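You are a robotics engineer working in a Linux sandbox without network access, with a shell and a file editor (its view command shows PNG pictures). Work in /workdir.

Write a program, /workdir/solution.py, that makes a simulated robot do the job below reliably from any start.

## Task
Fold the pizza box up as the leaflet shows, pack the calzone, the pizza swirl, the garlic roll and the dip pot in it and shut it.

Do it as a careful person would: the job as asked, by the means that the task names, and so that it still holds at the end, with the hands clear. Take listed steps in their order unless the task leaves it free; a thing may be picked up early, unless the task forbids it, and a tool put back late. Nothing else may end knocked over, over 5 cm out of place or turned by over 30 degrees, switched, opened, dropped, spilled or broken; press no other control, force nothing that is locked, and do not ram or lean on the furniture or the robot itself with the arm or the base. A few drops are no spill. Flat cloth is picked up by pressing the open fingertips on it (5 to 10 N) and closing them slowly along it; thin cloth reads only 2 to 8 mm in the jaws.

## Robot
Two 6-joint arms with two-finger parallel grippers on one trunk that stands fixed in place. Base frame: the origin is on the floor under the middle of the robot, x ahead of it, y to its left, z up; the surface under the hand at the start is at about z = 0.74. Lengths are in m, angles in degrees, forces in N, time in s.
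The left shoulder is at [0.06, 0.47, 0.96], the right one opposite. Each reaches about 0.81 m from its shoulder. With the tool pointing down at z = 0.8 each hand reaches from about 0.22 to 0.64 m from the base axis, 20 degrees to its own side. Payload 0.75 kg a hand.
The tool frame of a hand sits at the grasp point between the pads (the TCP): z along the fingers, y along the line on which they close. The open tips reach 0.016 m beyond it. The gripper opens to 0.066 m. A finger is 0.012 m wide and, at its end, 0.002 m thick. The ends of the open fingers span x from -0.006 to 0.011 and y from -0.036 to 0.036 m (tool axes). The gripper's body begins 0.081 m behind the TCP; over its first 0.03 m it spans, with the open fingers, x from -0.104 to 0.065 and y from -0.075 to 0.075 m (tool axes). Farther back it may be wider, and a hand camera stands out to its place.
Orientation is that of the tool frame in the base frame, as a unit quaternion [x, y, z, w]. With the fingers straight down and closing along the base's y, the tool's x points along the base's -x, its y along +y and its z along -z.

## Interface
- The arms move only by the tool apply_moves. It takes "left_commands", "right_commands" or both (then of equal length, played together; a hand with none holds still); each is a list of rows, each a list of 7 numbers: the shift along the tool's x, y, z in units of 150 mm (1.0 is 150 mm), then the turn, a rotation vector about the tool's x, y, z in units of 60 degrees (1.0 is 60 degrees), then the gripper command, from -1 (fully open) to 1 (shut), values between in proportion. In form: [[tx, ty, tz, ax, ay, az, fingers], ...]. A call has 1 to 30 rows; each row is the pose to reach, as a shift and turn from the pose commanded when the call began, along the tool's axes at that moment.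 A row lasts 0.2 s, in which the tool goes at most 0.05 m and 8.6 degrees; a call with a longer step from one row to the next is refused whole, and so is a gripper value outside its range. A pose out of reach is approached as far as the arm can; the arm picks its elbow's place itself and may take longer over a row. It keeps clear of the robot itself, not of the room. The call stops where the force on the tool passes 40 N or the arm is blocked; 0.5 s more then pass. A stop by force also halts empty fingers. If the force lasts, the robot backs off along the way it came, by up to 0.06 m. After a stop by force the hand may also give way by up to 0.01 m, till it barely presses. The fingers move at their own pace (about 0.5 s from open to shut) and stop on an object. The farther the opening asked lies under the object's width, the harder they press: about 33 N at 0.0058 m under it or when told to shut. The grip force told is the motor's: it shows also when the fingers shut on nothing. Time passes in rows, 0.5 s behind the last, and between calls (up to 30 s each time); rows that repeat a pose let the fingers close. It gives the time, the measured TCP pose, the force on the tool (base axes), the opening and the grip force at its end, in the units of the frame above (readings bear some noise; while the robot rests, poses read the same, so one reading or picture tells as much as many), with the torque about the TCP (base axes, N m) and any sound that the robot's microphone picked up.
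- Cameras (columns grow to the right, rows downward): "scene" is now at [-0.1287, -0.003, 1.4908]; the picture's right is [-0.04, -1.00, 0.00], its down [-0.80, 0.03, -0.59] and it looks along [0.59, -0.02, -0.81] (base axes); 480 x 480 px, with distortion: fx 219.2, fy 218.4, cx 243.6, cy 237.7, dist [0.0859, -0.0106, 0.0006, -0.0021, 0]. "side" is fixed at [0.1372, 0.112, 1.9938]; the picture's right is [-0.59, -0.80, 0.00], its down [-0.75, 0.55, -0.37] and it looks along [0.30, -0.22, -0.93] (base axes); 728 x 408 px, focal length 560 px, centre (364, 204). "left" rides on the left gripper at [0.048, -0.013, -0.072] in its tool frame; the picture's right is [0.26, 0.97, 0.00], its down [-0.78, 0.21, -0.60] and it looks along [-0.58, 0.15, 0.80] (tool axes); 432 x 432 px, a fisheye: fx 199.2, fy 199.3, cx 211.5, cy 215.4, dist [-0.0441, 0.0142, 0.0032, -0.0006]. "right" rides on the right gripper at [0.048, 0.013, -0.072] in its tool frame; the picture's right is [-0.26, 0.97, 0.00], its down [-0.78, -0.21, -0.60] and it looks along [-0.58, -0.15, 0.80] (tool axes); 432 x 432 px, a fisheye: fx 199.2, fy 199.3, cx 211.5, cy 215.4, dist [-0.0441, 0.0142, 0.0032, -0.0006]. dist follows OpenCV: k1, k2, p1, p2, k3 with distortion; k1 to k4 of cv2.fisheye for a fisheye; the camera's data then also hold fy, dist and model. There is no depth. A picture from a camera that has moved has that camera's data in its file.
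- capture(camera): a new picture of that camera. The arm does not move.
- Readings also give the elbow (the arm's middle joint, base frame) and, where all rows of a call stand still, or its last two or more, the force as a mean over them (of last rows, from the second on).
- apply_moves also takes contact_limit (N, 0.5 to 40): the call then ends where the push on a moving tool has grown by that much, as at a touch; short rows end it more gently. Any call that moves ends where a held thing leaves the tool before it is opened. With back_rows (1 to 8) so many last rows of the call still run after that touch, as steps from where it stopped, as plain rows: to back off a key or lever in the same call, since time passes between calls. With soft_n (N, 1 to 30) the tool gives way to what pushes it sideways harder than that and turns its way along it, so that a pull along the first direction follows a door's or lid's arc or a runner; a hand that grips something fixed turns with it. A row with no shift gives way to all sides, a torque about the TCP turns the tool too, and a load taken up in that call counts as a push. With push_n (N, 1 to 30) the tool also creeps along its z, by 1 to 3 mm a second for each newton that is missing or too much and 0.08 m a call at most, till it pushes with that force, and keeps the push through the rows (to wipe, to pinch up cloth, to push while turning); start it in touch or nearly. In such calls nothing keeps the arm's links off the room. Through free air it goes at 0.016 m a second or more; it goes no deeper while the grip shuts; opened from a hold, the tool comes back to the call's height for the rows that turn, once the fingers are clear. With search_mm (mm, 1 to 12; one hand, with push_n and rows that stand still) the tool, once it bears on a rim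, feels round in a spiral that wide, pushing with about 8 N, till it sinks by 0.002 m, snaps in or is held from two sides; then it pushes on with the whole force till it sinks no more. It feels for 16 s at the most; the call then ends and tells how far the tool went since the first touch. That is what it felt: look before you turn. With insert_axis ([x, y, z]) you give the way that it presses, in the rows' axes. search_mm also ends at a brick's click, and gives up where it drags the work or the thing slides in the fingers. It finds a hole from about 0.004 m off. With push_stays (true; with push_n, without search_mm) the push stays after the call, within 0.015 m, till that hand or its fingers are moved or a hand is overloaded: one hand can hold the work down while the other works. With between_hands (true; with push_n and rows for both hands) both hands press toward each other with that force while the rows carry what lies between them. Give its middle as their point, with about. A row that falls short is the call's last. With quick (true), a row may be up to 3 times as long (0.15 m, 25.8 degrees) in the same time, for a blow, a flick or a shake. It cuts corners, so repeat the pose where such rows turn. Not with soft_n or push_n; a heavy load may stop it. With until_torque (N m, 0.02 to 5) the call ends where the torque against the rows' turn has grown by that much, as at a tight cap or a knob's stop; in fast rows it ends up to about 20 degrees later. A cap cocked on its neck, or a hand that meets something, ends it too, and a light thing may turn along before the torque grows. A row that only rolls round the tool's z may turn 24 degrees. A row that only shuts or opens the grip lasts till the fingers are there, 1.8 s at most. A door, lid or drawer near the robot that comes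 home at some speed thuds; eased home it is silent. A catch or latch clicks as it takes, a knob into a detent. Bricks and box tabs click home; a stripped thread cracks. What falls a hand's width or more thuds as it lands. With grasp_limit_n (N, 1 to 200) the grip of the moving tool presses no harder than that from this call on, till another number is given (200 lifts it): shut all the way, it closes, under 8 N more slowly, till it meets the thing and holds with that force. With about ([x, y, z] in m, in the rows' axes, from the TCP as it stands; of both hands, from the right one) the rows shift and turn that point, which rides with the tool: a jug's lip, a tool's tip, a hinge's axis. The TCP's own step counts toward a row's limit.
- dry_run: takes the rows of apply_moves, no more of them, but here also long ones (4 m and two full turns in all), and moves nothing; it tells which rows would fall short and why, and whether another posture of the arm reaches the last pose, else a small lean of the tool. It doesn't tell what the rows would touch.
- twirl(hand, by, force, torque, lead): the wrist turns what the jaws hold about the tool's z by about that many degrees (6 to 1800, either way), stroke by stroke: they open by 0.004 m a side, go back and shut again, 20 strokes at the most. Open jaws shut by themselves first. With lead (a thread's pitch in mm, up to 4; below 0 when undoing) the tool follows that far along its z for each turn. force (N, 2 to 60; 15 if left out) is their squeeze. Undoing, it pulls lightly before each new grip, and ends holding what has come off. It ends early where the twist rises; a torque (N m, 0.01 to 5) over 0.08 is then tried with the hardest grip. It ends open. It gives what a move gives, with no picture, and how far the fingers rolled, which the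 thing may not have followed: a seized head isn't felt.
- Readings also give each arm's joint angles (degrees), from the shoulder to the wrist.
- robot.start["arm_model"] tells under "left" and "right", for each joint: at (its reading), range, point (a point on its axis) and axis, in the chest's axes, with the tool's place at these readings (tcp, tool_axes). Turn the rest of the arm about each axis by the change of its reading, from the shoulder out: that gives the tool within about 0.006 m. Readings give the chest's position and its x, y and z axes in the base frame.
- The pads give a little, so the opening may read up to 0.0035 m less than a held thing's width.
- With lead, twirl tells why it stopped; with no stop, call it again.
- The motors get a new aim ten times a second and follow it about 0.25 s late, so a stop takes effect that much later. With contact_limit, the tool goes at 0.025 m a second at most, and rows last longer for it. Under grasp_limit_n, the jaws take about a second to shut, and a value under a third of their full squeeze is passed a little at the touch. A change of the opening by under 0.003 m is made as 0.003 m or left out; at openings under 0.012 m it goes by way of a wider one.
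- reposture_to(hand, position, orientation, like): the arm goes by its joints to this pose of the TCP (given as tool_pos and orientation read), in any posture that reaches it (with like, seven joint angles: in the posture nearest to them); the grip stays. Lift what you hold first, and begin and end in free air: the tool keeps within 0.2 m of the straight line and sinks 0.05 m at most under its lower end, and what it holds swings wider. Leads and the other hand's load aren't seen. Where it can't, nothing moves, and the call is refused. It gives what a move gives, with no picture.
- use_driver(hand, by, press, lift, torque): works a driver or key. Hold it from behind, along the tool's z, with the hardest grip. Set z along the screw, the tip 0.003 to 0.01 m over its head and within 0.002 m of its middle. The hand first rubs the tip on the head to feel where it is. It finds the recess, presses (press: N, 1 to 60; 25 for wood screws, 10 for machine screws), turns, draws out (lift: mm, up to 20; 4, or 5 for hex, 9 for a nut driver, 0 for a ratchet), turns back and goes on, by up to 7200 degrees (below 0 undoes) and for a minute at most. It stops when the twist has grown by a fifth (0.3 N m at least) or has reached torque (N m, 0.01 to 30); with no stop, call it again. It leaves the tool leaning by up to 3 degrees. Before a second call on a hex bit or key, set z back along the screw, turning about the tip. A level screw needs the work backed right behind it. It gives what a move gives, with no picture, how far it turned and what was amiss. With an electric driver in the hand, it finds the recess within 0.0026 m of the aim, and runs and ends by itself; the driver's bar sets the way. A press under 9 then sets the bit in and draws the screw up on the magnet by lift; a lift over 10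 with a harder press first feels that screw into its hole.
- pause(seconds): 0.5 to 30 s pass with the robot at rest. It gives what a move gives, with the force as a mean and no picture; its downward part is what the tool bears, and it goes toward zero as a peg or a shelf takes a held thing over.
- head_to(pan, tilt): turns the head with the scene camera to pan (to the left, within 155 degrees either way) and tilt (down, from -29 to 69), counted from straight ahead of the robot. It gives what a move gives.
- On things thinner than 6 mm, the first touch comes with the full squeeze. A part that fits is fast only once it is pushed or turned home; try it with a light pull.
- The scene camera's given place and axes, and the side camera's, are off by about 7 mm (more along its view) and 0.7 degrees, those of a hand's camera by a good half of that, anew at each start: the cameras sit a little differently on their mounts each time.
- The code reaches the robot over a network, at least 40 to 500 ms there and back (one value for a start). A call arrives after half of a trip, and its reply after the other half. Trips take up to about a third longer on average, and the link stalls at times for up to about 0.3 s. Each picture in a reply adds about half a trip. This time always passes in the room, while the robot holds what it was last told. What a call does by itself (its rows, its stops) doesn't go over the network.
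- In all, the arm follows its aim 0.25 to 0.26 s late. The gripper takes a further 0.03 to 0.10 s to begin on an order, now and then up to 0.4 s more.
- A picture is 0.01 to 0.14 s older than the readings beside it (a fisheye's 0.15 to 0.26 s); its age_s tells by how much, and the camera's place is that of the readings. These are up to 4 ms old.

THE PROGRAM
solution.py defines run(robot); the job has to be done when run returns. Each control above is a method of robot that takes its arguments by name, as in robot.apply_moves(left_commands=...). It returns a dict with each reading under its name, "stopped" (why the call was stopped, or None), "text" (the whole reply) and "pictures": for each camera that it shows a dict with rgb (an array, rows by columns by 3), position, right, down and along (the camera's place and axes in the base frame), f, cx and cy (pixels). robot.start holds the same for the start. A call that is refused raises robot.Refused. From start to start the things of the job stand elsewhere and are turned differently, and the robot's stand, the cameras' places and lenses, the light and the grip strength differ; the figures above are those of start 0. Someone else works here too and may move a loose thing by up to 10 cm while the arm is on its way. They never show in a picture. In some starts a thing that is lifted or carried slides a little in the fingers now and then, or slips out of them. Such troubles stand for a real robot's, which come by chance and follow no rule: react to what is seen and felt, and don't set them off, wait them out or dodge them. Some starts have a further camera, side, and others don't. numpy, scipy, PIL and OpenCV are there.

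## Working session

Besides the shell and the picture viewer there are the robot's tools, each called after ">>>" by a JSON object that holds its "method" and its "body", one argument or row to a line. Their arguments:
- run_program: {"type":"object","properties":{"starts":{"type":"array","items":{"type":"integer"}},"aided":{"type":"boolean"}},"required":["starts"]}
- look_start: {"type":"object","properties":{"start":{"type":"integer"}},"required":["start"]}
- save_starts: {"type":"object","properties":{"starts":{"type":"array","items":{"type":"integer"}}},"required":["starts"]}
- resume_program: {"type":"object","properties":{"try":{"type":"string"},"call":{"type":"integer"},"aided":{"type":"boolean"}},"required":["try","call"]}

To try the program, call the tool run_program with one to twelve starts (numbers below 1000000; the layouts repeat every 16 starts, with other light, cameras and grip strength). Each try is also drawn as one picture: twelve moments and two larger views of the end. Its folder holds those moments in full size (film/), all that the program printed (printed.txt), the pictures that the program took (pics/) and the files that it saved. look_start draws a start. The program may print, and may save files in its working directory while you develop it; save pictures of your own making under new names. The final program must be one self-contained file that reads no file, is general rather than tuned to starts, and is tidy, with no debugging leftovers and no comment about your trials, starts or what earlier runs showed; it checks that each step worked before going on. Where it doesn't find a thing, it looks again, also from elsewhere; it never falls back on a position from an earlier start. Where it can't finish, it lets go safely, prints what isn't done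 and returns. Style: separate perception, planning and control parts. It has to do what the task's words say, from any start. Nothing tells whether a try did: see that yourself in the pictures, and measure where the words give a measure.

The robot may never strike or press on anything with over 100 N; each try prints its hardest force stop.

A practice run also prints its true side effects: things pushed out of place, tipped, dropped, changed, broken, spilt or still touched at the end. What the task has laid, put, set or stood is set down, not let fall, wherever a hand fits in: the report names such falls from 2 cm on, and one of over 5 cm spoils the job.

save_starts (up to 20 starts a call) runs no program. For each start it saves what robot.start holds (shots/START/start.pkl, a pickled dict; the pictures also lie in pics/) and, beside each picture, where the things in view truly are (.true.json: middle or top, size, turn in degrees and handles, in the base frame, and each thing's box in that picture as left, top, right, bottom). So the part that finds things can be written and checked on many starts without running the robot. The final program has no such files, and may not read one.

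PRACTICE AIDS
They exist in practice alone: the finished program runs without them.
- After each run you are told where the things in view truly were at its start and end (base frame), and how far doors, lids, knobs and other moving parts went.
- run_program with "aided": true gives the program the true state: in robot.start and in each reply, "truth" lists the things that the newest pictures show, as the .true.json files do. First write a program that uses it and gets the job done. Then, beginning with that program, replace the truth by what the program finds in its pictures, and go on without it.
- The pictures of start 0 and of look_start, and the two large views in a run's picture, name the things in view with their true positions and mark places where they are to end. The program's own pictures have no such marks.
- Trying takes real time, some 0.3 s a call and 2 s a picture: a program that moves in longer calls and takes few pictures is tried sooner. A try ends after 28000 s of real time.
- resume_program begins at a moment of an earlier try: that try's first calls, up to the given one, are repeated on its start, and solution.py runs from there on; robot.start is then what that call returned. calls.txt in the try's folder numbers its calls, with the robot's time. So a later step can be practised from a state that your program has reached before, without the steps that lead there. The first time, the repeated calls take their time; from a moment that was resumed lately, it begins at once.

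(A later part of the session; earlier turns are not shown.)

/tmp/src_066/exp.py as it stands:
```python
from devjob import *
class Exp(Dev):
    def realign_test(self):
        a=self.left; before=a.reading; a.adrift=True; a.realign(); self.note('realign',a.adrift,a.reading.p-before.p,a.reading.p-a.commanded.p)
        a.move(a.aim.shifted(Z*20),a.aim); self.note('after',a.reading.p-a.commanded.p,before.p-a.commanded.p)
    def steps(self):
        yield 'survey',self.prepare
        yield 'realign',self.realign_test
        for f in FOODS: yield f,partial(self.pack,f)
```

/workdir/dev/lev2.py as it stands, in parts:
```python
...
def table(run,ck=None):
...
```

>>> {"method": "run_program", "body": {
  "starts": [4,13,14],
  "aided": true
}}

```text
start 4: the program ran to its end; ended at 738 s after 401 calls; force stops 0; side effects: none; picture: runs/077_start4/film.png
truly, at the start (base frame, m): pizza box middle [0.343, -0.15, 0.741], turned 168.0 degrees; calzone middle [0.36, 0.154, 0.762], turned -87.0 degrees; pizza box inside top [0.342, -0.152, 0.743], turned 168.0 degrees; pizza swirl middle [0.44, 0.15, 0.76], turned -53.0 degrees; garlic roll middle [0.52, 0.145, 0.762], turned -93.0 degrees; dip pot middle [0.598, 0.141, 0.762], turned -83.0 degrees; cooling board middle [0.48, 0.147, 0.745], turned -93.0 degrees; pizza box inner wall middle [0.38, 0.021, 0.741], turned to 0.0 degrees (shut 90.0, open 0.0); folded class t-shirt middle [0.426, 0.373, 0.791], turned -90.0 degrees; pizza box wall top middle [0.374, -0.006, 0.741], turned to -0.0 degrees (shut 90.0, open 0.0); folded class t-shirt middle [0.428, 0.38, 0.771], turned -89.0 degrees; folded class t-shirt middle [0.416, 0.374, 0.75], turned -91.0 degrees; pizza box front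 wall middle [0.368, -0.032, 0.741], turned to -0.0 degrees (shut 90.0, open 0.0); pizza box right front ear middle [0.256, -0.006, 0.741], turned to -0.0 degrees (shut 90.0, open 0.0); pizza box right side middle [0.23, -0.126, 0.741], turned to 0.0 degrees (shut 90.0, open 0.0); pizza box left front ear middle [0.482, -0.055, 0.741], turned to -0.0 degrees (shut 90.0, open 0.0)
truly, at the end (base frame, m): pizza box middle [0.425, -0.148, 0.742], turned 172.0 degrees; calzone middle [0.36, 0.154, 0.762], turned -87.0 degrees; pizza box inside top [0.425, -0.15, 0.743], turned 172.0 degrees; pizza swirl middle [0.44, 0.15, 0.76], turned -53.0 degrees; garlic roll middle [0.52, 0.145, 0.762], turned -93.0 degrees; dip pot middle [0.598, 0.141, 0.762], turned -83.0 degrees; folded class t-shirt middle [0.426, 0.373, 0.791], turned -90.0 degrees; pizza box lid flap middle [0.376, -0.492, 0.745], turned to 9.8 degrees (shut 90.0, open 0.0); folded class t-shirt middle [0.428, 0.38, 0.771], turned -89.0 degrees; folded class t-shirt middle [0.416, 0.374, 0.75], turned -91.0 degrees; pizza box lid middle [0.392, -0.382, 0.741], turned to 0.0 degrees (shut 90.0, open 0.0); pizza box right lid wing middle [0.287, -0.37, 0.742], turned to 0.5 degrees (shut 90.0, open 0.0); pizza box left lid wing middle [0.496, -0.4, 0.743], turned to 4.0 degrees (shut 90.0, open 0.0); pizza box back wall middle [0.408, -0.268, 0.742], turned to -0.0 degrees (shut 90.0, open 0.0); pizza box right back ear middle [0.294, -0.251, 0.742], turned to 0.3 degrees (shut 90.0, open 0.0); pizza box left back ear middle [0.522, -0.284, 0.743], turned to 0.1 degrees (shut 90.0, open 0.0)
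truly, parts that move: pizza box inner wall turns from 90 (shut) to 0 (open) degrees: 0 at the start, 0 to 0 on the way, 0 at the end; pizza box wall top turns from 90 (shut) to 0 (open) degrees: -0 at the start, -0 to -0 on the way, -0 at the end; pizza box front wall turns from 90 (shut) to 0 (open) degrees: -0 at the start, -0 to 0.3 on the way, 0.1 at the end; pizza box right front ear turns from 90 (shut) to 0 (open) degrees: -0 at the start, -0 to 0.3 on the way, 0.1 at the end; pizza box right side turns from 90 (shut) to 0 (open) degrees: 0 at the start, 0 to 13.2 on the way, 0.4 at the end; pizza box left front ear turns from 90 (shut) to 0 (open) degrees: -0 at the start, -0 to -0 on the way, -0 at the end; pizza box right back ear turns from 90 (shut) to 0 (open) degrees: 0 at the start, 0 to 0.3 on the way, 0.3 at the end; pizza box back wall turns from 90 (shut) to 0 (open) degrees: -0 at the start, -0.2 to 0.2 on the way, -0 at the end
fS 16/26/7/0.7 0>9>0 -4 1 0 | fS 20/26/7/0.7 0>13>0 0 1 -0 | fS 20/29/8/0.7 0>17>2 -1 1 0 | fS 13/26/7/0.7 2>19>4 -2 6 -2 | nS 16/26/7/0.7 0>9>0 4 1 1 | nS 20/26/7/0.7 0>12>0 4 1 1 | nS 20/29/8/0.7 0>13>0 4 2 2 | nS 13/26/7/0.7 0>12>0 5 1 2 | fW 16/26/7/0.7 0>10>1 -4 2 1 | fW 20/26/7/0.7 1>12>0 0 1 0 | fW 20/29/8/0.7 0>14>1 0 0 1 | fW 13/26/7/0.7 1>19>4 0 0 1 | FL 16/26/7/0.7 0>28>10 9 -6 -1 | 401 t738 END flap  | FL=10 fW=4 fS=4 box 425 -148 742 yaw -8 tilt 0
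wall 481

start 13: the program ran to its end; ended at 546 s after 330 calls; force stops 1, the hardest at 71 N; side effects: none; picture: runs/077_start13/film.png
truly, at the start (base frame, m): pizza box middle [0.322, -0.173, 0.741], turned 175.0 degrees; calzone middle [0.228, 0.151, 0.762], turned -81.0 degrees; pizza box inside top [0.322, -0.175, 0.743], turned 175.0 degrees; pizza swirl middle [0.307, 0.155, 0.76], turned -47.0 degrees; garlic roll middle [0.387, 0.16, 0.762], turned -87.0 degrees; dip pot middle [0.465, 0.165, 0.762], turned -77.0 degrees; cooling board middle [0.347, 0.158, 0.745], turned -87.0 degrees; folded class t-shirt middle [0.376, 0.373, 0.791], turned -90.0 degrees; pizza box front wall middle [0.333, -0.053, 0.741], turned to -0.0 degrees (shut 90.0, open 0.0); pizza box wall top middle [0.336, -0.025, 0.741], turned to -0.0 degrees (shut 90.0, open 0.0); folded class t-shirt middle [0.378, 0.38, 0.771], turned -89.0 degrees; pizza box inner wall middle [0.338, 0.001, 0.741], turned to 0.0 degrees (shut 90.0, open 0.0); pizza box left side middle [0.437, -0.184, 0.741], turned to 0.0 degrees (shut 90.0, open 0.0); pizza box right side middle [0.207, -0.162, 0.741], turned to 0.0 degrees (shut 90.0, open 0.0); folded class t-shirt middle [0.366, 0.374, 0.75], turned -91.0 degrees; pizza box left front ear middle [0.448, -0.062, 0.741], turned to -0.0 degrees (shut 90.0, open 0.0)
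truly, at the end (base frame, m): pizza box middle [0.349, -0.119, 0.742], turned -178.0 degrees; calzone middle [0.228, 0.151, 0.762], turned -81.0 degrees; pizza box inside top [0.349, -0.121, 0.743], turned -178.0 degrees; pizza swirl middle [0.307, 0.155, 0.76], turned -47.0 degrees; garlic roll middle [0.387, 0.16, 0.762], turned -87.0 degrees; dip pot middle [0.465, 0.165, 0.762], turned -77.0 degrees; folded class t-shirt middle [0.376, 0.373, 0.791], turned -90.0 degrees; folded class t-shirt middle [0.378, 0.38, 0.771], turned -89.0 degrees; pizza box lid flap middle [0.363, -0.466, 0.745], turned to 10.6 degrees (shut 90.0, open 0.0); folded class t-shirt middle [0.366, 0.374, 0.75], turned -91.0 degrees; pizza box lid middle [0.359, -0.355, 0.741], turned to 0.0 degrees (shut 90.0, open 0.0); pizza box right lid wing middle [0.253, -0.363, 0.742], turned to 0.2 degrees (shut 90.0, open 0.0); pizza box left lid wing middle [0.464, -0.354, 0.745], turned to 11.6 degrees (shut 90.0, open 0.0); pizza box back wall middle [0.354, -0.24, 0.742], turned to -0.0 degrees (shut 90.0, open 0.0); pizza box right back ear middle [0.239, -0.244, 0.742], turned to 0.3 degrees (shut 90.0, open 0.0); pizza box left back ear middle [0.469, -0.234, 0.744], turned to 0.1 degrees (shut 90.0, open 0.0)
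truly, parts that move: pizza box front wall turns from 90 (shut) to 0 (open) degrees: -0 at the start, -0 to 0.2 on the way, 0 at the end; pizza box wall top turns from 90 (shut) to 0 (open) degrees: -0 at the start, -0 to -0 on the way, 0 at the end; pizza box inner wall turns from 90 (shut) to 0 (open) degrees: 0 at the start, 0 to 0 on the way, -0 at the end; pizza box left side turns from 90 (shut) to 0 (open) degrees: 0 at the start, 0 to 20.9 on the way, 5.1 at the end; pizza box right side turns from 90 (shut) to 0 (open) degrees: 0 at the start, 0 to 13.6 on the way, 0.4 at the end; pizza box left front ear turns from 90 (shut) to 0 (open) degrees: -0 at the start, -0 to 1.3 on the way, 0.4 at the end; pizza box right front ear turns from 90 (shut) to 0 (open) degrees: -0 at the start, -0 to 0.2 on the way, 0.1 at the end; pizza box lid flap turns from 90 (shut) to 0 (open) degrees: 0 at the start, 0 to 30.3 on the way, 10.6 at the end
fS 16/26/7/0.7 0>13>0 -8 1 0 | fS 20/26/7/0.7 0>21>4 1 0 -0 | nS 16/26/7/0.7 0>5>0 6 0 1 | nS 20/26/7/0.7 0>13>0 -4 1 2 | nS 20/29/8/0.7 0>14>0 -3 2 2 | nS 13/26/7/0.7 0>13>0 1 1 -0 | fW 16/26/7/0.7 0>30>12 0 -1 1 | FL 16/26/7/0.7 0>10>0 0 -2 0 | FL 20/26/7/0.7 0>30>11 3 2 -1 | 330 t546 END flap  | fS=5 FL=11 fW=12 box 349 -119 742 yaw 2 tilt 0
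wall 360

start 14: the program ran to its end; ended at 477 s after 313 calls; force stops 0; side effects: none; picture: runs/077_start14/film.png
truly, at the start (base frame, m): pizza box middle [0.445, -0.104, 0.741], turned 144.0 degrees; calzone middle [0.39, 0.231, 0.762], turned -84.0 degrees; pizza box inside top [0.444, -0.105, 0.743], turned 144.0 degrees; pizza swirl middle [0.47, 0.231, 0.76], turned -50.0 degrees; garlic roll middle [0.55, 0.231, 0.762], turned -90.0 degrees; dip pot middle [0.628, 0.231, 0.762], turned -80.0 degrees; pizza box right side middle [0.351, -0.037, 0.741], turned to 0.0 degrees (shut 90.0, open 0.0); pizza box right back ear middle [0.282, -0.134, 0.741], turned to 0.0 degrees (shut 90.0, open 0.0); pizza box back wall middle [0.375, -0.202, 0.741], turned to -0.0 degrees (shut 90.0, open 0.0); pizza box right front ear middle [0.423, 0.063, 0.741], turned to -0.0 degrees (shut 90.0, open 0.0); pizza box right lid wing middle [0.22, -0.237, 0.741], turned to 0.0 degrees (shut 90.0, open 0.0); pizza box front wall middle [0.516, -0.006, 0.741], turned to -0.0 degrees (shut 90.0, open 0.0); pizza box lid middle [0.308, -0.296, 0.741], turned to -0.0 degrees (shut 90.0, open 0.0); pizza box left side middle [0.539, -0.171, 0.741], turned to 0.0 degrees (shut 90.0, open 0.0); pizza box left back ear middle [0.469, -0.269, 0.741], turned to 0.0 degrees (shut 90.0, open 0.0); pizza box wall top middle [0.532, 0.016, 0.741], turned to -0.0 degrees (shut 90.0, open 0.0)
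truly, at the end (base frame, m): pizza box middle [0.508, -0.074, 0.741], turned 149.0 degrees; calzone middle [0.39, 0.231, 0.762], turned -84.0 degrees; pizza box inside top [0.507, -0.076, 0.743], turned 149.0 degrees; pizza swirl middle [0.47, 0.231, 0.76], turned -50.0 degrees; garlic roll middle [0.55, 0.231, 0.762], turned -90.0 degrees; dip pot middle [0.628, 0.231, 0.762], turned -80.0 degrees; pizza box lid flap middle [0.329, -0.371, 0.747], turned to 15.9 degrees (shut 90.0, open 0.0); folded class t-shirt middle [0.526, 0.423, 0.791], turned -90.0 degrees; folded class t-shirt middle [0.528, 0.43, 0.771], turned -89.0 degrees; folded class t-shirt middle [0.516, 0.424, 0.75], turned -91.0 degrees; pizza box left lid wing middle [0.474, -0.334, 0.747], turned to 18.3 degrees (shut 90.0, open 0.0); pizza box lid middle [0.386, -0.277, 0.741], turned to 0.0 degrees (shut 90.0, open 0.0); pizza box right lid wing middle [0.293, -0.225, 0.742], turned to 0.0 degrees (shut 90.0, open 0.0); cooling board middle [0.51, 0.231, 0.745], turned -90.0 degrees; pizza box left back ear middle [0.544, -0.237, 0.745], turned to 0.3 degrees (shut 90.0, open 0.0); pizza box back wall middle [0.445, -0.178, 0.741], turned to -0.0 degrees (shut 90.0, open 0.0)
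truly, parts that move: pizza box right side turns from 90 (shut) to 0 (open) degrees: 0 at the start, 0 to 32.8 on the way, 13.3 at the end; pizza box right back ear turns from 90 (shut) to 0 (open) degrees: 0 at the start, 0 to 0.2 on the way, 0 at the end; pizza box back wall turns from 90 (shut) to 0 (open) degrees: -0 at the start, -0.2 to 0.2 on the way, -0 at the end; pizza box right front ear turns from 90 (shut) to 0 (open) degrees: -0 at the start, -0 to 0.3 on the way, 0.1 at the end; pizza box right lid wing turns from 90 (shut) to 0 (open) degrees: 0 at the start, 0 to 0 on the way, 0 at the end; pizza box front wall turns from 90 (shut) to 0 (open) degrees: -0 at the start, -0 to 0.6 on the way, 0.1 at the end; pizza box lid turns from 90 (shut) to 0 (open) degrees: -0 at the start, -0.1 to 0.2 on the way, 0 at the end; pizza box left side turns from 90 (shut) to 0 (open) degrees: 0 at the start, 0 to 27.6 on the way, 9.1 at the end
fS 16/26/7/0.7 0>13>0 -12 12 1 | fS 20/26/7/0.7 0>10>1 -3 4 0 | fS 20/29/8/0.7 1>28>9 -2 7 0 | nS 16/26/7/0.7 0>13>0 3 1 0 | nS 20/26/7/0.7 0>33>13 13 -11 2 | fW 16/26/7/0.7 0>15>1 0 2 0 | fW 20/26/7/0.7 1>40>18 -7 3 0 | FL 16/26/7/0.7 0>37>16 -7 16 3 | 313 t477 END flap  | nS=13 fS=9 FL=16 fW=18 box 508 -74 741 yaw -31 tilt 0
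wall 331
```

```bash
cd /workdir; cat > /tmp/t6.py <<'EOF'
import sys,glob; sys.path.insert(0,'/workdir/dev')
from lev2 import *
for run in sorted(r.split('/')[-1] for a in sys.argv[1:] for r in glob.glob('/workdir/runs/'+a+'*')):
    T=table(run)
    for st,R in T.items():
        if 'side' not in st[2]: continue
        L=PANELS[st[2]].length; op=[k for k,r in enumerate(R[:6]) if r['g']<2]; R=R[op[-1]+1:]; r=R[0]; i=r['w']*cos(r['lean'])-L
        def z(r): return -( -i+r['w']*cos(r['lean']))*sin(r['a'])+(1.5+r['w']*sin(r['lean']))*cos(r['a'])
        print(run[4:],st[2][:4],st[3],'i%.0f'%i,' '.join('%.0f:%.1f'%(r['a'],z(r)) for r in R if r['g']>3 and r['a']<26 and z(r)<4))
EOF
python /tmp/t6.py 077; grep -h STOP runs/077*/detail.txt; python dev/lev2.py 077_start13 3 4
```

```text
start13 far  0>13>0 i10 1:-2.2 4:-2.4 5:-2.4 6:-2.3 8:-2.3 10:-2.4 12:-2.0 13:-1.0
start13 far  0>21>4 i14 1:-1.9 3:-2.0 5:-1.9 6:-2.0 8:-2.0 10:-2.1 13:-2.1 15:-2.1 18:-2.2 21:-1.9
start13 near 0>5>0 i-5 2:-1.9 3:-1.8 4:-1.6 5:-1.1 5:-0.5
start13 near 0>13>0 i11 1:-1.9 3:-1.9 5:-2.0 6:-1.9 8:-2.0 10:-1.9 11:-1.7 13:-0.8
start13 near 0>14>0 i12 1:-1.4 3:-1.3 5:-1.3 6:-1.3 9:-1.3 10:-1.3 12:-1.2 14:-0.6
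start13 near 0>13>0 i12 1:-0.3 4:-0.3 5:-0.4 7:-0.4 8:-0.4 10:-0.2 13:-0.3
start14 far  0>13>0 i10 1:-1.5 4:-1.6 5:-1.7 7:-1.6 8:-1.8 9:-1.8 11:-1.8 13:-1.6 13:-0.9
start14 far  0>10>1 i14 2:-2.1 4:-2.1 6:-2.3 7:-2.0 8:-2.0 10:-1.2 10:-1.1 10:1.2
start14 far  1>28>9 i16 2:-2.0 4:-2.1 6:-2.1 7:-2.3 9:-2.2 10:-2.2 13:-2.3 15:-2.3 17:-2.3 19:-2.1 23:-2.0
start14 near 0>13>0 i13 1:-1.1 3:-1.1 5:-1.2 6:-1.2 8:-1.1 9:-1.2 11:-1.1 13:-1.1
start14 near 0>33>13 i13 1:-1.0 3:-1.3 4:-1.0 6:-1.1 7:-1.0 8:-1.0 10:-0.7 10:-0.4 12:-0.3 14:-0.3 18:-0.1 22:0.1
start4 far  0>9>0 i14 1:-2.2 3:-2.2 4:-1.9 5:-2.0 6:-1.8 8:-1.4 9:-0.6
start4 far  0>13>0 i14 1:-2.0 4:-2.0 5:-2.0 7:-1.9 8:-2.1 10:-1.9 12:-1.7 13:-0.4
start4 far  0>17>2 i13 1:-2.3 4:-2.3 5:-2.3 7:-2.1 8:-2.2 10:-2.3 12:-2.2 14:-2.3 17:-2.3
start4 far  2>19>4 i14 4:-4.8 7:-4.9 8:-4.9 10:-4.9 11:-4.9 13:-4.5 14:-3.9 16:-3.2 16:-2.7 19:-1.5
start4 near 0>9>0 i14 1:-1.7 3:-1.7 4:-1.7 6:-1.4 7:-1.3 9:-0.6 9:0.0
start4 near 0>12>0 i13 1:-1.4 4:-1.4 5:-1.4 6:-1.3 7:-1.4 9:-0.8 10:-0.5 12:-0.0
start4 near 0>13>0 i13 1:-1.6 3:-1.6 4:-1.5 7:-1.5 7:-1.4 9:-1.1 10:-0.7 12:-0.6 13:-0.4
start4 near 0>12>0 i9 2:-2.4 4:-2.1 5:-2.0 6:-1.9 7:-1.8 9:-1.4 10:-0.9 12:-0.4
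272 STOP stopped in row 3 (right hand): the force on the tool passed its limit at 71 N (the readings are from after the
(159, 182, 'near side', '0>13>0', '-4 1 2') dir 119
  166 in -11,1.6 l-2 w65.6/0 F  -3  -0  25 slide  -2   0 dq  1.1  0.1 a0
  167 in -12,1.9 l-2 w59.8/9 F  -4  -1  24 slide  -0   1 dq  0.0 -0.1 a0
  168 in -12,1.7 l0 w59.8/8 F  -5  -0  25 slide   0  -0 dq  0.5 -1.4 a3
  169 in -12,1.6 l1 w65.3/0 F  -2   1  28 slide   0  -0 dq -0.0  0.0 a1
  170 in -12,1.8 l-2 w66.0/1 F   8  -1  14 slide  -0   0 dq -0.5  1.6 a1
  171 in -12,2.0 l-2 w59.5/10 F   7  -2  13 slide  -1   2 dq -0.1  0.0 a1
  172 in -12,1.9 l-1 w59.5/9 F  -5   3  17 slide  -0  -0 dq  0.1 -0.5 a3
  173 in -12,2.0 l1 w59.5/10 F  -6   7  33 slide   0  -0 dq  0.3 -1.0 a5
  174 in -12,1.8 l2 w59.2/12 F -16   7  28 slide   0  -0 dq  0.2 -0.5 a6
  175 in -11,1.9 l3 w59.2/16 F  -9   4  23 slide   0  -0 dq  0.3 -0.8 a8
  176 in -12,2.0 l4 w59.2/20 F -10   7  26 slide   1  -2 dq  0.4 -1.0 a10
  177 in -12,2.0 l6 w58.8/19 F -10   5  26 slide  -0   0 dq  0.2 -0.6 a11
  178 in -11,1.8 l8 w58.5/18 F -11   6  28 slide  -0   0 dq  0.6 -1.1 a13
  179 in -10,2.2 l10 w45.6/0 F  -3   3  19 slide  -1   2 dq  0.9 -1.5 a0
  180 in -11,1.9 l11 w38.4/0 F -16   7  30 slide  -0   1 dq  0.8 -1.2 a0
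  181 in -5,2.8 l15 w50.7/0 F   8  -1  -4 slide  -7   4 dq -0.2  0.1 a0
(185, 207, 'near side', '0>14>0', '-3 2 2') dir 121
  192 in -13,1.9 l-2 w65.3/0 F  -5  -2  24 slide  -0   0 dq  1.1 -0.1 a0
  193 in -13,1.8 l-2 w60.9/9 F  -5  -2  22 slide  -1   1 dq -0.0  0.1 a0
  194 in -13,1.9 l0 w60.5/8 F  -6  -1  20 slide   0   0 dq  0.3 -1.1 a3
  195 in -13,1.9 l1 w65.6/0 F  -6  -0  24 slide   0  -0 dq  0.0 -0.1 a1
  196 in -13,1.9 l-1 w65.6/1 F   4  -2  14 slide  -0   0 dq -0.4  1.2 a1
  197 in -12,2.1 l-2 w60.2/8 F   2  -2  14 slide  -1   2 dq -0.0  0.0 a1
  198 in -12,1.9 l0 w59.8/10 F  -8   5  22 slide   0   0 dq  0.4 -1.2 a3
  199 in -12,1.6 l1 w59.8/10 F -12   6  30 slide  -0  -0 dq  0.2 -0.6 a5
  200 in -13,1.9 l2 w59.8/13 F -11   8  29 slide   0  -0 dq  0.2 -0.6 a6
  201 in -12,1.9 l4 w59.8/16 F -12   7  29 slide  -0  -0 dq  0.3 -0.8 a9
  202 in -11,1.7 l5 w59.5/20 F  -9   5  28 slide  -0   0 dq  0.2 -0.5 a10
  203 in -12,1.8 l7 w59.5/19 F -12   8  30 slide   1  -2 dq  0.6 -1.3 a12
  204 in -11,1.8 l9 w59.2/18 F -11   5  28 slide   0   0 dq  0.5 -1.0 a14
  205 in -12,1.9 l10 w40.5/1 F  -1   1  20 slide  -1   1 dq  1.1 -1.8 a0
  206 in -7,2.8 l12 w52.0/0 F   8  -1  -4 slide  -4   5 dq -0.6  0.7 a0
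```

```bash
cd /workdir; wc src/*.py; cat solution.py; ls runs | tail -5
```

```text
    13     76    849 src/aided.py
   113    624   4920 src/box.py
    79    454   3565 src/calib.py
   240   1196  11432 src/control.py
    64    243   3696 src/devjob.py
    22     77   1305 src/exp.py
    38     96   2578 src/exp2.py
    37     98   3049 src/exp3.py
   116    781   6309 src/food.py
   140    536   4604 src/geometry.py
    39    195   2828 src/harness.py
   663   3255  31651 src/job.py
   554   3220  25346 src/plans.py
   108    652   5539 src/room.py
   297   2028  15792 src/vision.py
  2523  13531 123463 total
import sys; sys.path.insert(0,'/workdir/src')
from exp import *
def run(robot): drive(robot,cls=Exp,tries=1)
076_start13
076_start4
077_start13
077_start14
077_start4
```

```bash
cd /workdir; cat src/control.py
```

```text
from plans import *

# ---------------------------------------------------------------------------
# Control: the arms
# ---------------------------------------------------------------------------

JOINT_STIFFNESS = np.array([58, 345, 295, 13, 48, 10.0])
JOINT_FRICTION = np.array([0.25, 0.15, 0.37, 0.3, 0.22, 0.3])


class Arm:
    """One arm, in true coordinates.

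    `zero` holds the calibrated errors of the joint readings. Commands lead the wanted joint angles
    by the friction lag of each joint and by the give that the wanted wrench causes.
    """

    def __init__(self, robot, name):
        self.robot, self.name, self.reply = robot, name, robot.start
        chest = Frame(np.array(robot.start["chest axes"]).T, 1000 * np.array(robot.start["chest position"]))
        self.kin = Kinematics(robot.start["arm_model"][name], Frame(p=chest.p))
        self.shoulder = self.kin.points[1]
        self.zero, self.mount = np.zeros(6), Frame()
        self.seat = self.reading.inverse() @ stated_frame(robot.start["pictures"][name])
        self.sag = np.array([0, -0.35, 0, 0, 0, 0])
        self.engaged, self.adrift, self.clicks = False, False, 0
        self.restart(self.width)

    def restart(self, width, commanded=None):
        """Go on from the measured pose, which after a stop is also the commanded one."""
        self.commanded = commanded or self.reading
        self.wanted = self.joints
        self.lead = np.zeros(6)
        self.aim = Aim(self.frame, width)

    def calibrate(self, zero, mount):
        self.zero, self.mount = zero, mount
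        self.aim = replace(self.aim, frame=self.kin.forward(self.wanted + zero))

    def call(self, control, **arguments):
        self.reply = getattr(self.robot, control)(**arguments)
        self.clicks += str(self.reply.get("heard")).count("click")

    def sensed(self, key):
        return self.reply[f"{self.name}_{key}"]

    @property
    def reading(self):
        return Frame(Rotation.from_quat(self.sensed("orientation")).as_matrix(),
                     1000 * np.array(self.sensed("tool_pos")))

    @property
    def joints(self):
        return self.kin.inverse(self.reading, np.array(self.sensed("joint angles"))[Kinematics.JOINTS])[0]

    @property
    def frame(self):
        return self.kin.forward(self.joints + self.zero)

    @property
    def width(self):
        return 1000 * self.sensed("grip_width")

    @property
    def force(self):
        return np.array(self.reply.get(f"{self.name}_mean force", self.sensed("ft_force")))

    def contact_force(self):
        """The force on the tool after a move, less the pull that the friction of shoulder and elbow adds to the reading."""
        return self.force - 6.5 * np.clip(self.travel[2] / 0.3, -1, 1) * unit((self.aim.frame.p - self.shoulder) * [1, 1, 0])

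    @property
    def load(self):
        """For each joint, its load relative to the usual one; only the shoulder's varies much."""
        tool, points, _ = self.kin.chain(self.wanted)
        levers = np.hypot(*(np.array([points[2], points[4], tool.p]) - self.shoulder)[:, :2].T)
        return np.array([1, levers @ [0.75, 0.85, 0.4] / 610, 1, 1, 1, 1])

    @property
    def lag(self):
        """How far each joint stays behind its command when falling and when rising."""
        load = self.load
        return self.sag * load + np.outer([-1, 1], JOINT_FRICTION + [0, 0.48 * load[1], 0, 0, 0, 0])

    def tip(self, side=0):
        return self.frame(fingertip(side, self.width))

    def solve(self, path, q=None):
        """The aims and joint readings along a path, closer where a joint turns fast; None if the arm cannot follow."""
        q = (self.wanted if q is None else q) + self.zero
        aims, angles, ahead = [replace(self.aim, frame=self.kin.forward(q))], [], path[::-1]
        while ahead:
            following, reached = self.kin.inverse(ahead[-1].frame, q)
            if reached and np.abs(following - q).max() < 20:
                q = following
                aims.append(ahead.pop())
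                angles.append(q - self.zero)
                continue
            between = aims[-1].way_to(ahead[-1], 0.5, 0.15)
            if len(between) < 2:
                return None
            ahead.append(between[len(between) // 2 - 1])
        return aims[1:], angles

    def posture(self, frame):
        """The joint readings for a tool frame with the elbow up and the wrist bent down, or None."""
        away = frame(-WRIST * Z) - self.shoulder
        upper, forearm = np.degrees(link_slopes(away))
        q = np.array([atan2(away[1], away[0]) * self.kin.axes[0][2], 78.8 - upper, 11.2 + upper - forearm, 0, 0, 0])
        pitch = np.cross(self.kin.forward(q).R[:, 2], frame.R[:, 2])
        for joint, column, wanted in ((3, 1, pitch), (4, 2, frame.R[:, 2]), (5, 1, frame.R[:, 1])):
            tool, _, axes = self.kin.chain(q)
            q[joint] = atan2(np.cross(tool.R[:, column], wanted) @ axes[joint], tool.R[:, column] @ wanted)
        q, reached = self.kin.inverse(frame, q)
        return q - self.zero if reached else None

    def flight(self, aim, start):
        """The aims and joint readings on a way joint by joint, no lower or farther ahead than its ends; None if out of reach."""
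        goal, first = self.posture(aim.frame), self.kin.forward(start + self.zero)
        if goal is None:
            return None
        shares = np.linspace(0, 1, 2 + int(max(np.abs(goal - start).max() / 7, norm(aim.frame.p - first.p) / 40)))[1:]
        angles = [start + (goal - start) * s for s in shares]
        for i, q in enumerate(angles):
            frame = self.kin.forward(q + self.zero)
            shift = (X * min(0, max(aim.frame.p[0], first.p[0]) + 20 - frame.p[0])
                     + Z * max(0, min(aim.frame.p[2], first.p[2]) - frame.p[2]))
            if norm(shift) > 5:
                angles[i] = self.kin.inverse(frame.shifted(shift), q + self.zero)[0] - self.zero
        return [Aim(self.kin.forward(q + self.zero), aim.width) for q in angles], angles

    def fly(self, aim):
        flight = self.flight(aim, self.wanted)
        if flight is None:
            raise Failure(f"the {self.name} arm cannot reach {np.round(aim.frame.p)}")
        self.play(*flight, 0)

    def move(self, *aims, step=25, swing=6, hold=1, **options):
        """Go through the aims on straight lines."""
        path = []
        for aim in aims:
            path += (path[-1] if path else self.aim).way_to(aim, step, swing)
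        way = self.solve(path)
        if way is None:
            raise Failure(f"the {self.name} arm cannot reach {np.round(aims[-1].frame.p)}")
        self.play(*way, hold, **options)

    def reach(self, *aims, **options):
        """Move to a point in free air and get there exactly."""
        self.move(*aims, **options)
        self.learn()
        self.settle()

    def grip(self, width, rows=4, **options):
        self.move(replace(self.aim, width=width), hold=rows, **options)

    def wait(self, seconds):
        self.call("pause", seconds=seconds)

    def play(self, path, angles, hold, **options):
        rows, self.travel = [], np.zeros(6)
        for aim, q in zip(path, angles):
            change, self.wanted = q - self.wanted, q
            self.travel = np.where(change * self.travel < 0, 0, self.travel) + change
            lag = np.where(change < 0, *self.lag)
            self.lead = self.lead + np.clip(np.abs(change) / 0.15, 0, 1) * (lag - self.lead)
            rows.append(self.row(aim))
        self.aim = path[-1]
        self.send(rows + rows[-1:] * hold, **options)

    def row(self, aim):
        give = np.degrees(self.kin.jacobian(self.wanted + self.zero)[1].T @ aim.wrench / JOINT_STIFFNESS)
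        return Aim(self.kin.forward(self.wanted + self.lead + give), aim.width)

    def send(self, rows, **options):
        """Play commands. A stop for a thing that left the fingers is passed over: holds are checked by the opening."""
        stops = 0
        while rows:
            steps = []
            for row in rows:
                steps += (steps[-1] if steps else Aim(self.commanded, row.width)).way_to(row, 48, 8.3)
            batch, rows, back = steps[:30], steps[30:], self.commanded.inverse()
            commands = [[*(back @ row.frame).p / 150, *turn_vector((back @ row.frame).R) / 60,
                         float(np.clip(1 - 2 * row.width / OPEN, -1, 1))] for row in batch]
            self.call("apply_moves", **{f"{self.name}_commands": commands}, **options)
            self.commanded, stop = batch[-1].frame, self.reply["stopped"] or ""
            slip = re.search(r"row (\d+).*held thing left", stop)
            short = re.search(r"as far as the arm can: row (\d+)", self.reply["text"])
            if slip and stops < 4:
                self.commanded, rows, stops = self.reading, batch[min(int(slip[1]), len(batch)) - 1:] + rows, stops + 1
            elif stop:
                self.restart(batch[-1].width)
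                raise Failure(f"the {self.name} arm {stop}")
            elif short:
                self.commanded, self.adrift = batch[min(int(short[1]), len(batch)) - 1].frame, True
                if norm(self.commanded.p - (batch + rows)[-1].frame.p) > 8:
                    self.restart(batch[-1].width, self.commanded)
                    raise Failure(f"the {self.name} arm fell short")
                return

    def realign(self):
        """After a row that fell short, make the robot's commanded pose the one that is kept here."""
        if self.adrift:
            with suppress(self.robot.Refused):
                self.call("reposture_to", hand=self.name, position=list(self.commanded.p / 1000),
                          orientation=list(Rotation.from_matrix(self.commanded.R).as_quat()), like=list(self.sensed("joint angles")))
                self.adrift = False

    def learn(self):
        """Learn the joints' sag from a move through free air."""
        surprise = self.lead + self.wanted - self.joints - np.where(self.travel < 0, *self.lag)
        self.sag += 0.4 * surprise / self.load * ((np.abs(self.travel) > 0.3) & (np.abs(surprise) < 2))
        self.travel = np.zeros(6)

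    def settle(self, tries=2, tolerance=0.8):
        """Nudge the joints that fell short."""
        for _ in range(tries):
            frame = self.frame
            if norm(frame.p - self.aim.frame.p) < tolerance and norm(turn_vector(frame.R @ self.aim.frame.R.T)) < 0.4:
                break
            short = self.wanted - self.joints
            lead = self.lead + short
            lead = np.where(short > 0, np.maximum(lead, self.lag[1]), np.minimum(lead, self.lag[0]))
            self.lead = self.lead + np.clip(np.abs(short) / 0.15, 0, 1) * (lead - self.lead)
            self.send([self.row(self.aim)] * 2)

    def rest(self):
        """Take the lead out of the command, so that the arm does not creep on while it stands."""
        self.lead = self.lag.mean(0)
        self.send([self.row(self.aim)])

    def shoot(self):
        """A picture from the hand's camera, taken at rest."""
        self.wait(0.5)
        picture = self.robot.capture(camera=self.name)["pictures"][self.name]
        return Shot(picture, self.kin, self.kin.inverse(stated_frame(picture) @ self.seat.inverse(), self.joints)[0], self.seat)

    def view(self):
        shot = self.shoot()
        return View(shot.picture, shot.frame(self.zero, self.mount))
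```

```bash
cd /workdir; sed -n 1,330p src/job.py
```

```text
from control import *

# ---------------------------------------------------------------------------
# Control: moving about, looking, and shifting the box
# ---------------------------------------------------------------------------


class Workplace:
    """The two arms, what is known of the room and the box, and the moves that every step needs."""

    def __init__(self, robot):
        self.robot = robot
        self.arms = self.left, self.right = Arm(robot, "left"), Arm(robot, "right")
        self.box = self.room = self.planner = self.eye = None
        self.food = {}

    def parking(self, arm):
        return Aim.tip_at(np.array([330, 490 * np.sign(arm.shoulder[1]), TABLE + 280]), DOWN, OPEN)

    def scene(self):
        picture = self.robot.capture(camera="scene")["pictures"]["scene"]
        return View(picture, self.eye or stated_frame(picture))

    def discover(self):
        """Find the blank and the room with the scene camera."""
        for pan, tilt in ((-12, 54), (0, 48), (-25, 58)):
            self.robot.head_to(pan=pan, tilt=tilt)
            self.eye = None
            view = self.scene()
            self.box = find_blank(view)
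            count, share = support(self.box, [view])
            if count > 150 and share > 0.6:
                self.room = survey(view, self.box)
                self.planner = Planner(self.room, [arm.shoulder for arm in self.arms])
                return view
        raise Failure("the flat box is not in sight")

    def prepare(self):
        """Survey the table, and calibrate the arms and the cameras on the flat blank."""
        for arm in self.arms:
            self.park(arm)
        for _ in range(3):
            self.discover()
            shots = []
            for arm in self.arms:
                shots.append([])
                for aim in calibration_poses(arm, self.box, self.room):
                    self.travel(arm, aim)
                    arm.learn()
                    shots[-1].append(arm.shoot())
                self.park(arm)
            view = self.scene()
            if norm(find_blank(view).place - self.box.place) > 4:
                continue
            fits, blank, agreeing = calibrate(shots, self.box)
            if agreeing >= 0.7:
                for arm, fit in zip(self.arms, fits):
                    arm.calibrate(*fit)
                view.frame = blank.frame @ self.box.frame.inverse() @ view.frame
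                resect(view, blank, [10] * 3 + [0.7] * 3)
                self.box, self.eye = blank, view.frame
                self.room = self.planner.room = survey(view, blank)
                return
        raise Failure("the cameras' pictures of the blank do not agree")

    def travel(self, arm, aim):
        """Fly to an aim, by way of higher points where the direct way is not clear."""
        def raised(end, height):
            return end.shifted(Z * max(0, TABLE + height - end.frame.p[2])).opened(aim.width)

        needed, best = min(25, self.planner.headroom([arm.aim, aim], self.box).min() - 5), (-np.inf, None)
        routes = [[]] + [[raised(arm.aim, height), raised(aim, height)] for height in (140, 210, 290)]
        for route in routes + [[route[0], self.parking(arm).opened(aim.width), route[1]] for route in routes[1:]]:
            path, angles = [], [arm.wanted]
            for point in route + [aim]:
                leg = arm.flight(point, angles[-1])
                if leg is None:
                    break
                path, angles = path + leg[0], angles + leg[1]
            else:
                best = max(best, (self.planner.headroom(path, self.box).min(), (path, angles[1:])), key=lambda way: way[0])
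                if best[0] >= needed:
                    break
        if best[0] < min(needed, 0):
            raise Failure(f"the {arm.name} arm has no clear way to {np.round(aim.frame.p)}")
        arm.play(*best[1], 0)
        arm.realign()

    def park(self, arm):
        if self.planner is None:
            arm.fly(self.parking(arm))
        elif norm(arm.aim.frame.p - self.parking(arm).frame.p) > 30:
            self.travel(arm, self.parking(arm))

    def withdraw(self, arm):
        """Let go of whatever the hand holds or presses, and back out along the fingers."""
        arm.engaged = False
        if norm(arm.aim.frame.p - self.parking(arm).frame.p) < 30:
            return
        arm.restart(arm.aim.width, arm.commanded)
        with suppress(Failure):
            arm.move(arm.aim.opened(min(OPEN, arm.width + 16) if arm.width > 1 else 0), hold=3)
        for way in ([arm.aim.backed(30), arm.aim.backed(60).shifted(Z * 30)], [arm.aim.shifted(Z * 70)]):
            with suppress(Failure):
                return arm.move(*way)

    def clear(self):
        """Both hands off the work and out of the scene camera's way."""
        for arm in self.arms:
            self.withdraw(arm)
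        for arm in self.arms:
            with suppress(Failure):
                self.park(arm)

    def look(self, views):
        """Update the box from pictures; where it is not in them, find it from the head and fail."""
        found = track(self.box, views) or track(self.box, views, wide=True)
        if found is None:
            self.clear()
            self.box = track(replace(self.box, unsure={}), [self.scene()], wide=True) or self.box
            raise Failure("the box is not where it was")
        self.box = found

    def make_way(self, arm):
        for other in self.arms:
            if other is not arm and not other.engaged:
                self.park(other)

    def inspect(self, name):
        """See from above how far a crease is folded, if that is not known."""
        if name in self.box.unsure:
            self.make_way(self.right)
            views = []
            for aim in overviews(self.right, self.box, name):
                self.travel(self.right, aim)
                views.append(self.right.view())
            self.look(views)

    def approach(self, arm, kind, name=None, work=None, hover=lambda plan: plan.hover()):
        """Get the box to a place that suits a manoeuvre and the hand over it; the manoeuvre, from a fresh look."""
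        work = [(kind, name)] if work is None else work
        for enough in (12, 6, 0, -10, -15):
            self.station(work)
            self.make_way(arm)
            self.travel(arm, hover(self.planner.manoeuvre(kind, name, self.box)))
            arm.learn()
            before = self.box
            self.look([arm.view()])
            if norm((self.box.place - before.place) * [1, 1, 3]) < 45 and self.better_place(work, enough) is None:
                return self.planner.manoeuvre(kind, name, self.box)
        raise Failure("the box does not stay where it is needed")

    def handle(self, goal):
        """The raised side by which the box is best taken to a place, or None."""
        ends = np.array([self.box.place, goal.place])
        margins = {name: self.planner.margins(Straddle, name, self.box, ends).min(1).max()
                   for name in SIDES if self.box.angles[name] > 65}
        return max(margins, key=margins.get) if max(margins.values(), default=-np.inf) > -10 else None

    def better_place(self, work, enough=12, held=False):
        """The box at a place that suits the work clearly better than its own, unless that leaves enough margin.

        Only a box that can be held by a side is turned.
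        """
        margin = self.planner.rate(work, self.box, self.box.place[None])[0] if work else np.inf
        if margin < enough:
            goal, best = self.planner.best_place(work, self.box)
            if not held and self.handle(goal) is None:
                goal, best = self.planner.best_place(work, self.box, may_turn=False)
            if best > margin + (3 if held else 7) and norm((goal.place - self.box.place) * [1, 1, 3]) > 10:
                return goal
        return None

    def station(self, work):
        """Move the box if the work cannot well be done where it is."""
        goal = self.better_place(work)
        if goal is None:
            return
        self.unhold()
        side = self.handle(goal)
        if side:
            self.carry(self.approach(self.right, Straddle, side, work=[]), goal)
            self.right.move(self.right.aim.shifted(-Z * 3))
            self.unpinch()
        else:
            self.slide(self.approach(self.right, Slide, work=[]), goal)

    def carry(self, grip, goal):
        """Take the box by a side and draw it to a place."""
        self.pinch(grip, 20, 0)
        self.right.reach(self.right.aim.shifted(Z * 3), type(grip)(goal, grip.option, grip.name).gripping(90, 20).shifted(Z * 3))
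        self.box = goal

    def slide(self, plan, goal):
        """Drag the box to a place, going on by as much as the hand stays behind."""
        arm, press = self.right, -Z * 21
        arm.reach(plan.aim().shifted(Z * 8))
        arm.move(plan.aim(), plan.aim().pushing(press), step=3, hold=3)
        hold, place = arm.frame.inverse() @ plan.box.frame, goal.place
        for _ in range(3):
            arm.move(Slide(goal.at(place), 0).aim().pushing(press), step=8, swing=3, hold=2)
            self.box = self.box.at(Box(arm.frame @ hold).place)
            place = place + goal.place - self.box.place
        there = Slide(self.box, 0).aim()
        arm.move(there.pushing(press), there, there.shifted(Z * 5), there.shifted(Z * 100))

    def pinch(self, grip, depth, lean):
        """Take a raised flap between the right hand's fingers, bringing it in line with them."""
        arm, angle, radius = self.right, self.box.angles[grip.name], grip.length - depth

        def around(angle, play):
            return grip.on_flap(angle, radius, lean, CARD + depth * sin(abs(90 + lean - angle)) + play, -1)

        wide = around(angle, 20)
        wide = wide.shifted(-10 * grip.outer * wide.frame.R[:, 1])
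        arm.reach(wide.backed(depth + 15))
        arm.reach(wide, step=12)
        arm.move(*[around(a, 4) for a in np.linspace(angle, 90 + lean, 5)], around(90 + lean, 0).opened(0),
                 hold=4, grasp_limit_n=200)
        if arm.sensed("finger_force") < 15:
            arm.grip(14, 3)
            arm.grip(0, 5)
        self.check_pinch()
        arm.engaged = True

    def check_pinch(self):
        if not 0.8 < self.right.width < 7:
            raise Failure("the right hand does not hold the card")

    def unpinch(self):
        self.right.move(self.right.aim.opened(24), hold=4)
        self.right.move(self.right.aim.backed(60))
        self.right.engaged = False

    def hold(self, aim, press):
        """Keep the box in place with the left hand's shut fingers."""
        self.travel(self.left, aim.shifted(Z * 80))
        self.left.reach(aim.shifted(Z * 8))
        self.left.move(aim, aim.pushing(-Z * press), step=3, hold=2)
        self.left.engaged = True

    def unhold(self):
        if self.left.engaged:
            self.left.move(self.left.aim.shifted(Z * 3), self.left.aim.shifted(Z * 80))
            self.left.engaged = False


# ---------------------------------------------------------------------------
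# Control: the steps of the job
# ---------------------------------------------------------------------------

FRONT = {"front wall": (0, 99), "curl": (0, 96)}
LID = {"back wall": (0, 96), "lid": (0, 96), "flap": (20, 120)}


class Job(Workplace):
    """Each step looks at what is there, does what is still missing and looks again."""

    PARAM = 18, 26, 7, 0.7

    def lever(self, plan):
        """With the inner fingertip as the pivot, draw the flap's edge up on the outer one.

        A flat flap is first nudged up, as far as its crease's friction keeps it, for a deeper hold. It needs a firm
        grip and an untwisted push; the grip eases off as the hand leans, so that the pivot does not slide.
        """
        arm, angle = self.right, self.box.angles[plan.name]
        self.box, flat = self.box.loosened({plan.name: (0, min(angle + 54, 100))}), angle < 12
        reach = plan.length * cos(angle) + CARD / 2 * sin(angle)
        inside = min(20, OPEN - 3.5 - reach)
        width, floor = min(reach + inside + 5, OPEN), reach - 8 if angle < 24 else 14
        level, grip, press, share = (-atan2(CARD, width), *self.PARAM[:2], 0.3) if flat else (-1.5, 9, 21, 0)
        arm.reach(plan.standing(inside, level, width, 12 + plan.length * sin(angle)))
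        arm.reach(plan.standing(inside, level, width, 6), step=10)
        arm.move(plan.standing(inside, level, width), plan.standing(inside, level, width, -1, -Z * 22, share), step=3, hold=3)
        force, twist = -Z * 22 * np.clip(26 / max(arm.force[2], 1), 0.9, 1.6), 0.0
        stance = plan.standing(inside, level, width, -1, force, share)
        if flat:
            arm.move(replace(stance, width=floor), hold=5, grasp_limit_n=9)
            arm.move(replace(plan.standing(inside, level + 2, arm.width, -1, force), width=floor), swing=1)
            arm.move(replace(arm.aim, width=width), hold=3)
            arm.move(stance, hold=2)
        arm.move(replace(stance, width=floor), hold=5, grasp_limit_n=min(grip, 11))
        inside, width = min(inside, -plan.crease.inverse()(arm.tip(-plan.outer))[0]), arm.width
        push = plan.crease.R[:, 0] * (self.PARAM[2] if flat else 4)
        force -= push / 2
        with suppress(Failure):
            for lean in plan.FINE_LEANS if flat else plan.LEANS:
                arm.move(replace(plan.standing(inside, lean, width, -1, force).twisting(twist), width=floor), swing=2, hold=0,
                         grasp_limit_n=min(grip, float(np.interp(lean, [-1, 2, 5, 13, 18, 24, 30], [11, 14, grip, grip, 12, 8, 7]))))
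                force += np.clip([0.6, 0.6, 1] * (arm.contact_force() - push - Z * min(press, np.interp(lean, [11, 30], [press, 18]))), -8, 8)
                twist += self.PARAM[3] * (arm.sensed("torque") @ arm.frame.R[:, 2])
                inside, width = inside - (width - arm.width) / 2, arm.width
                if width < floor + 1:
                    break
            else:
                arm.wait(3)
        inside, width = inside + 4, min(OPEN, max(width + 12, 40))
        with suppress(Failure):
            arm.move(plan.standing(inside - 4, lean, arm.width, 0.5), plan.standing(inside, lean, width, 2), hold=2)
        way = [plan.standing(inside, lean, width, 10), plan.standing(inside, lean / 2, width, 22 + plan.length)]
        arm.move(*way if arm.solve(way) else [arm.aim.backed(30 + plan.length)], hold=0)

    def overfold(self, name, seconds):
        arm = self.right
        self.approach(arm, Straddle, name, [])
        goal = self.better_place([(Overfold, name)], Planner.AMPLE, held=True) or self.box
        plan = self.planner.manoeuvre(Overfold, name, goal)
        grip = Overfold(self.box, plan.option, name)
        self.travel(arm, grip.hover())
        end = name.split()[0]
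        nearby = {f"{end} front ear": (-60, 15), f"{end} back ear": (-60, 15), f"{end} wing": (0, 21)}
        self.box = self.box.loosened({name: (1, 106)} | (nearby if name.endswith("side") else {}))
        self.pinch(grip, plan.DEPTH, -8)
        arm.move(plan.gripping(85, plan.DEPTH))
        self.box = self.box.at(goal.place)
        self.check_pinch()
        arm.move(*plan.way())
        arm.wait(seconds)
        arm.move(*plan.way()[::-1])
        self.box = self.box.folded(**{name: 88}).loosened({name: (61, 106)})
        self.unpinch()

    def prise(self, name):
        """Lever a flap up until the fingers can take it."""
        for enough in [52] * 7 + [44] * 4:
            self.inspect(name)
            if self.box.angles[name] >= enough:
                return
            self.lever(self.approach(self.right, Lever, name))
```

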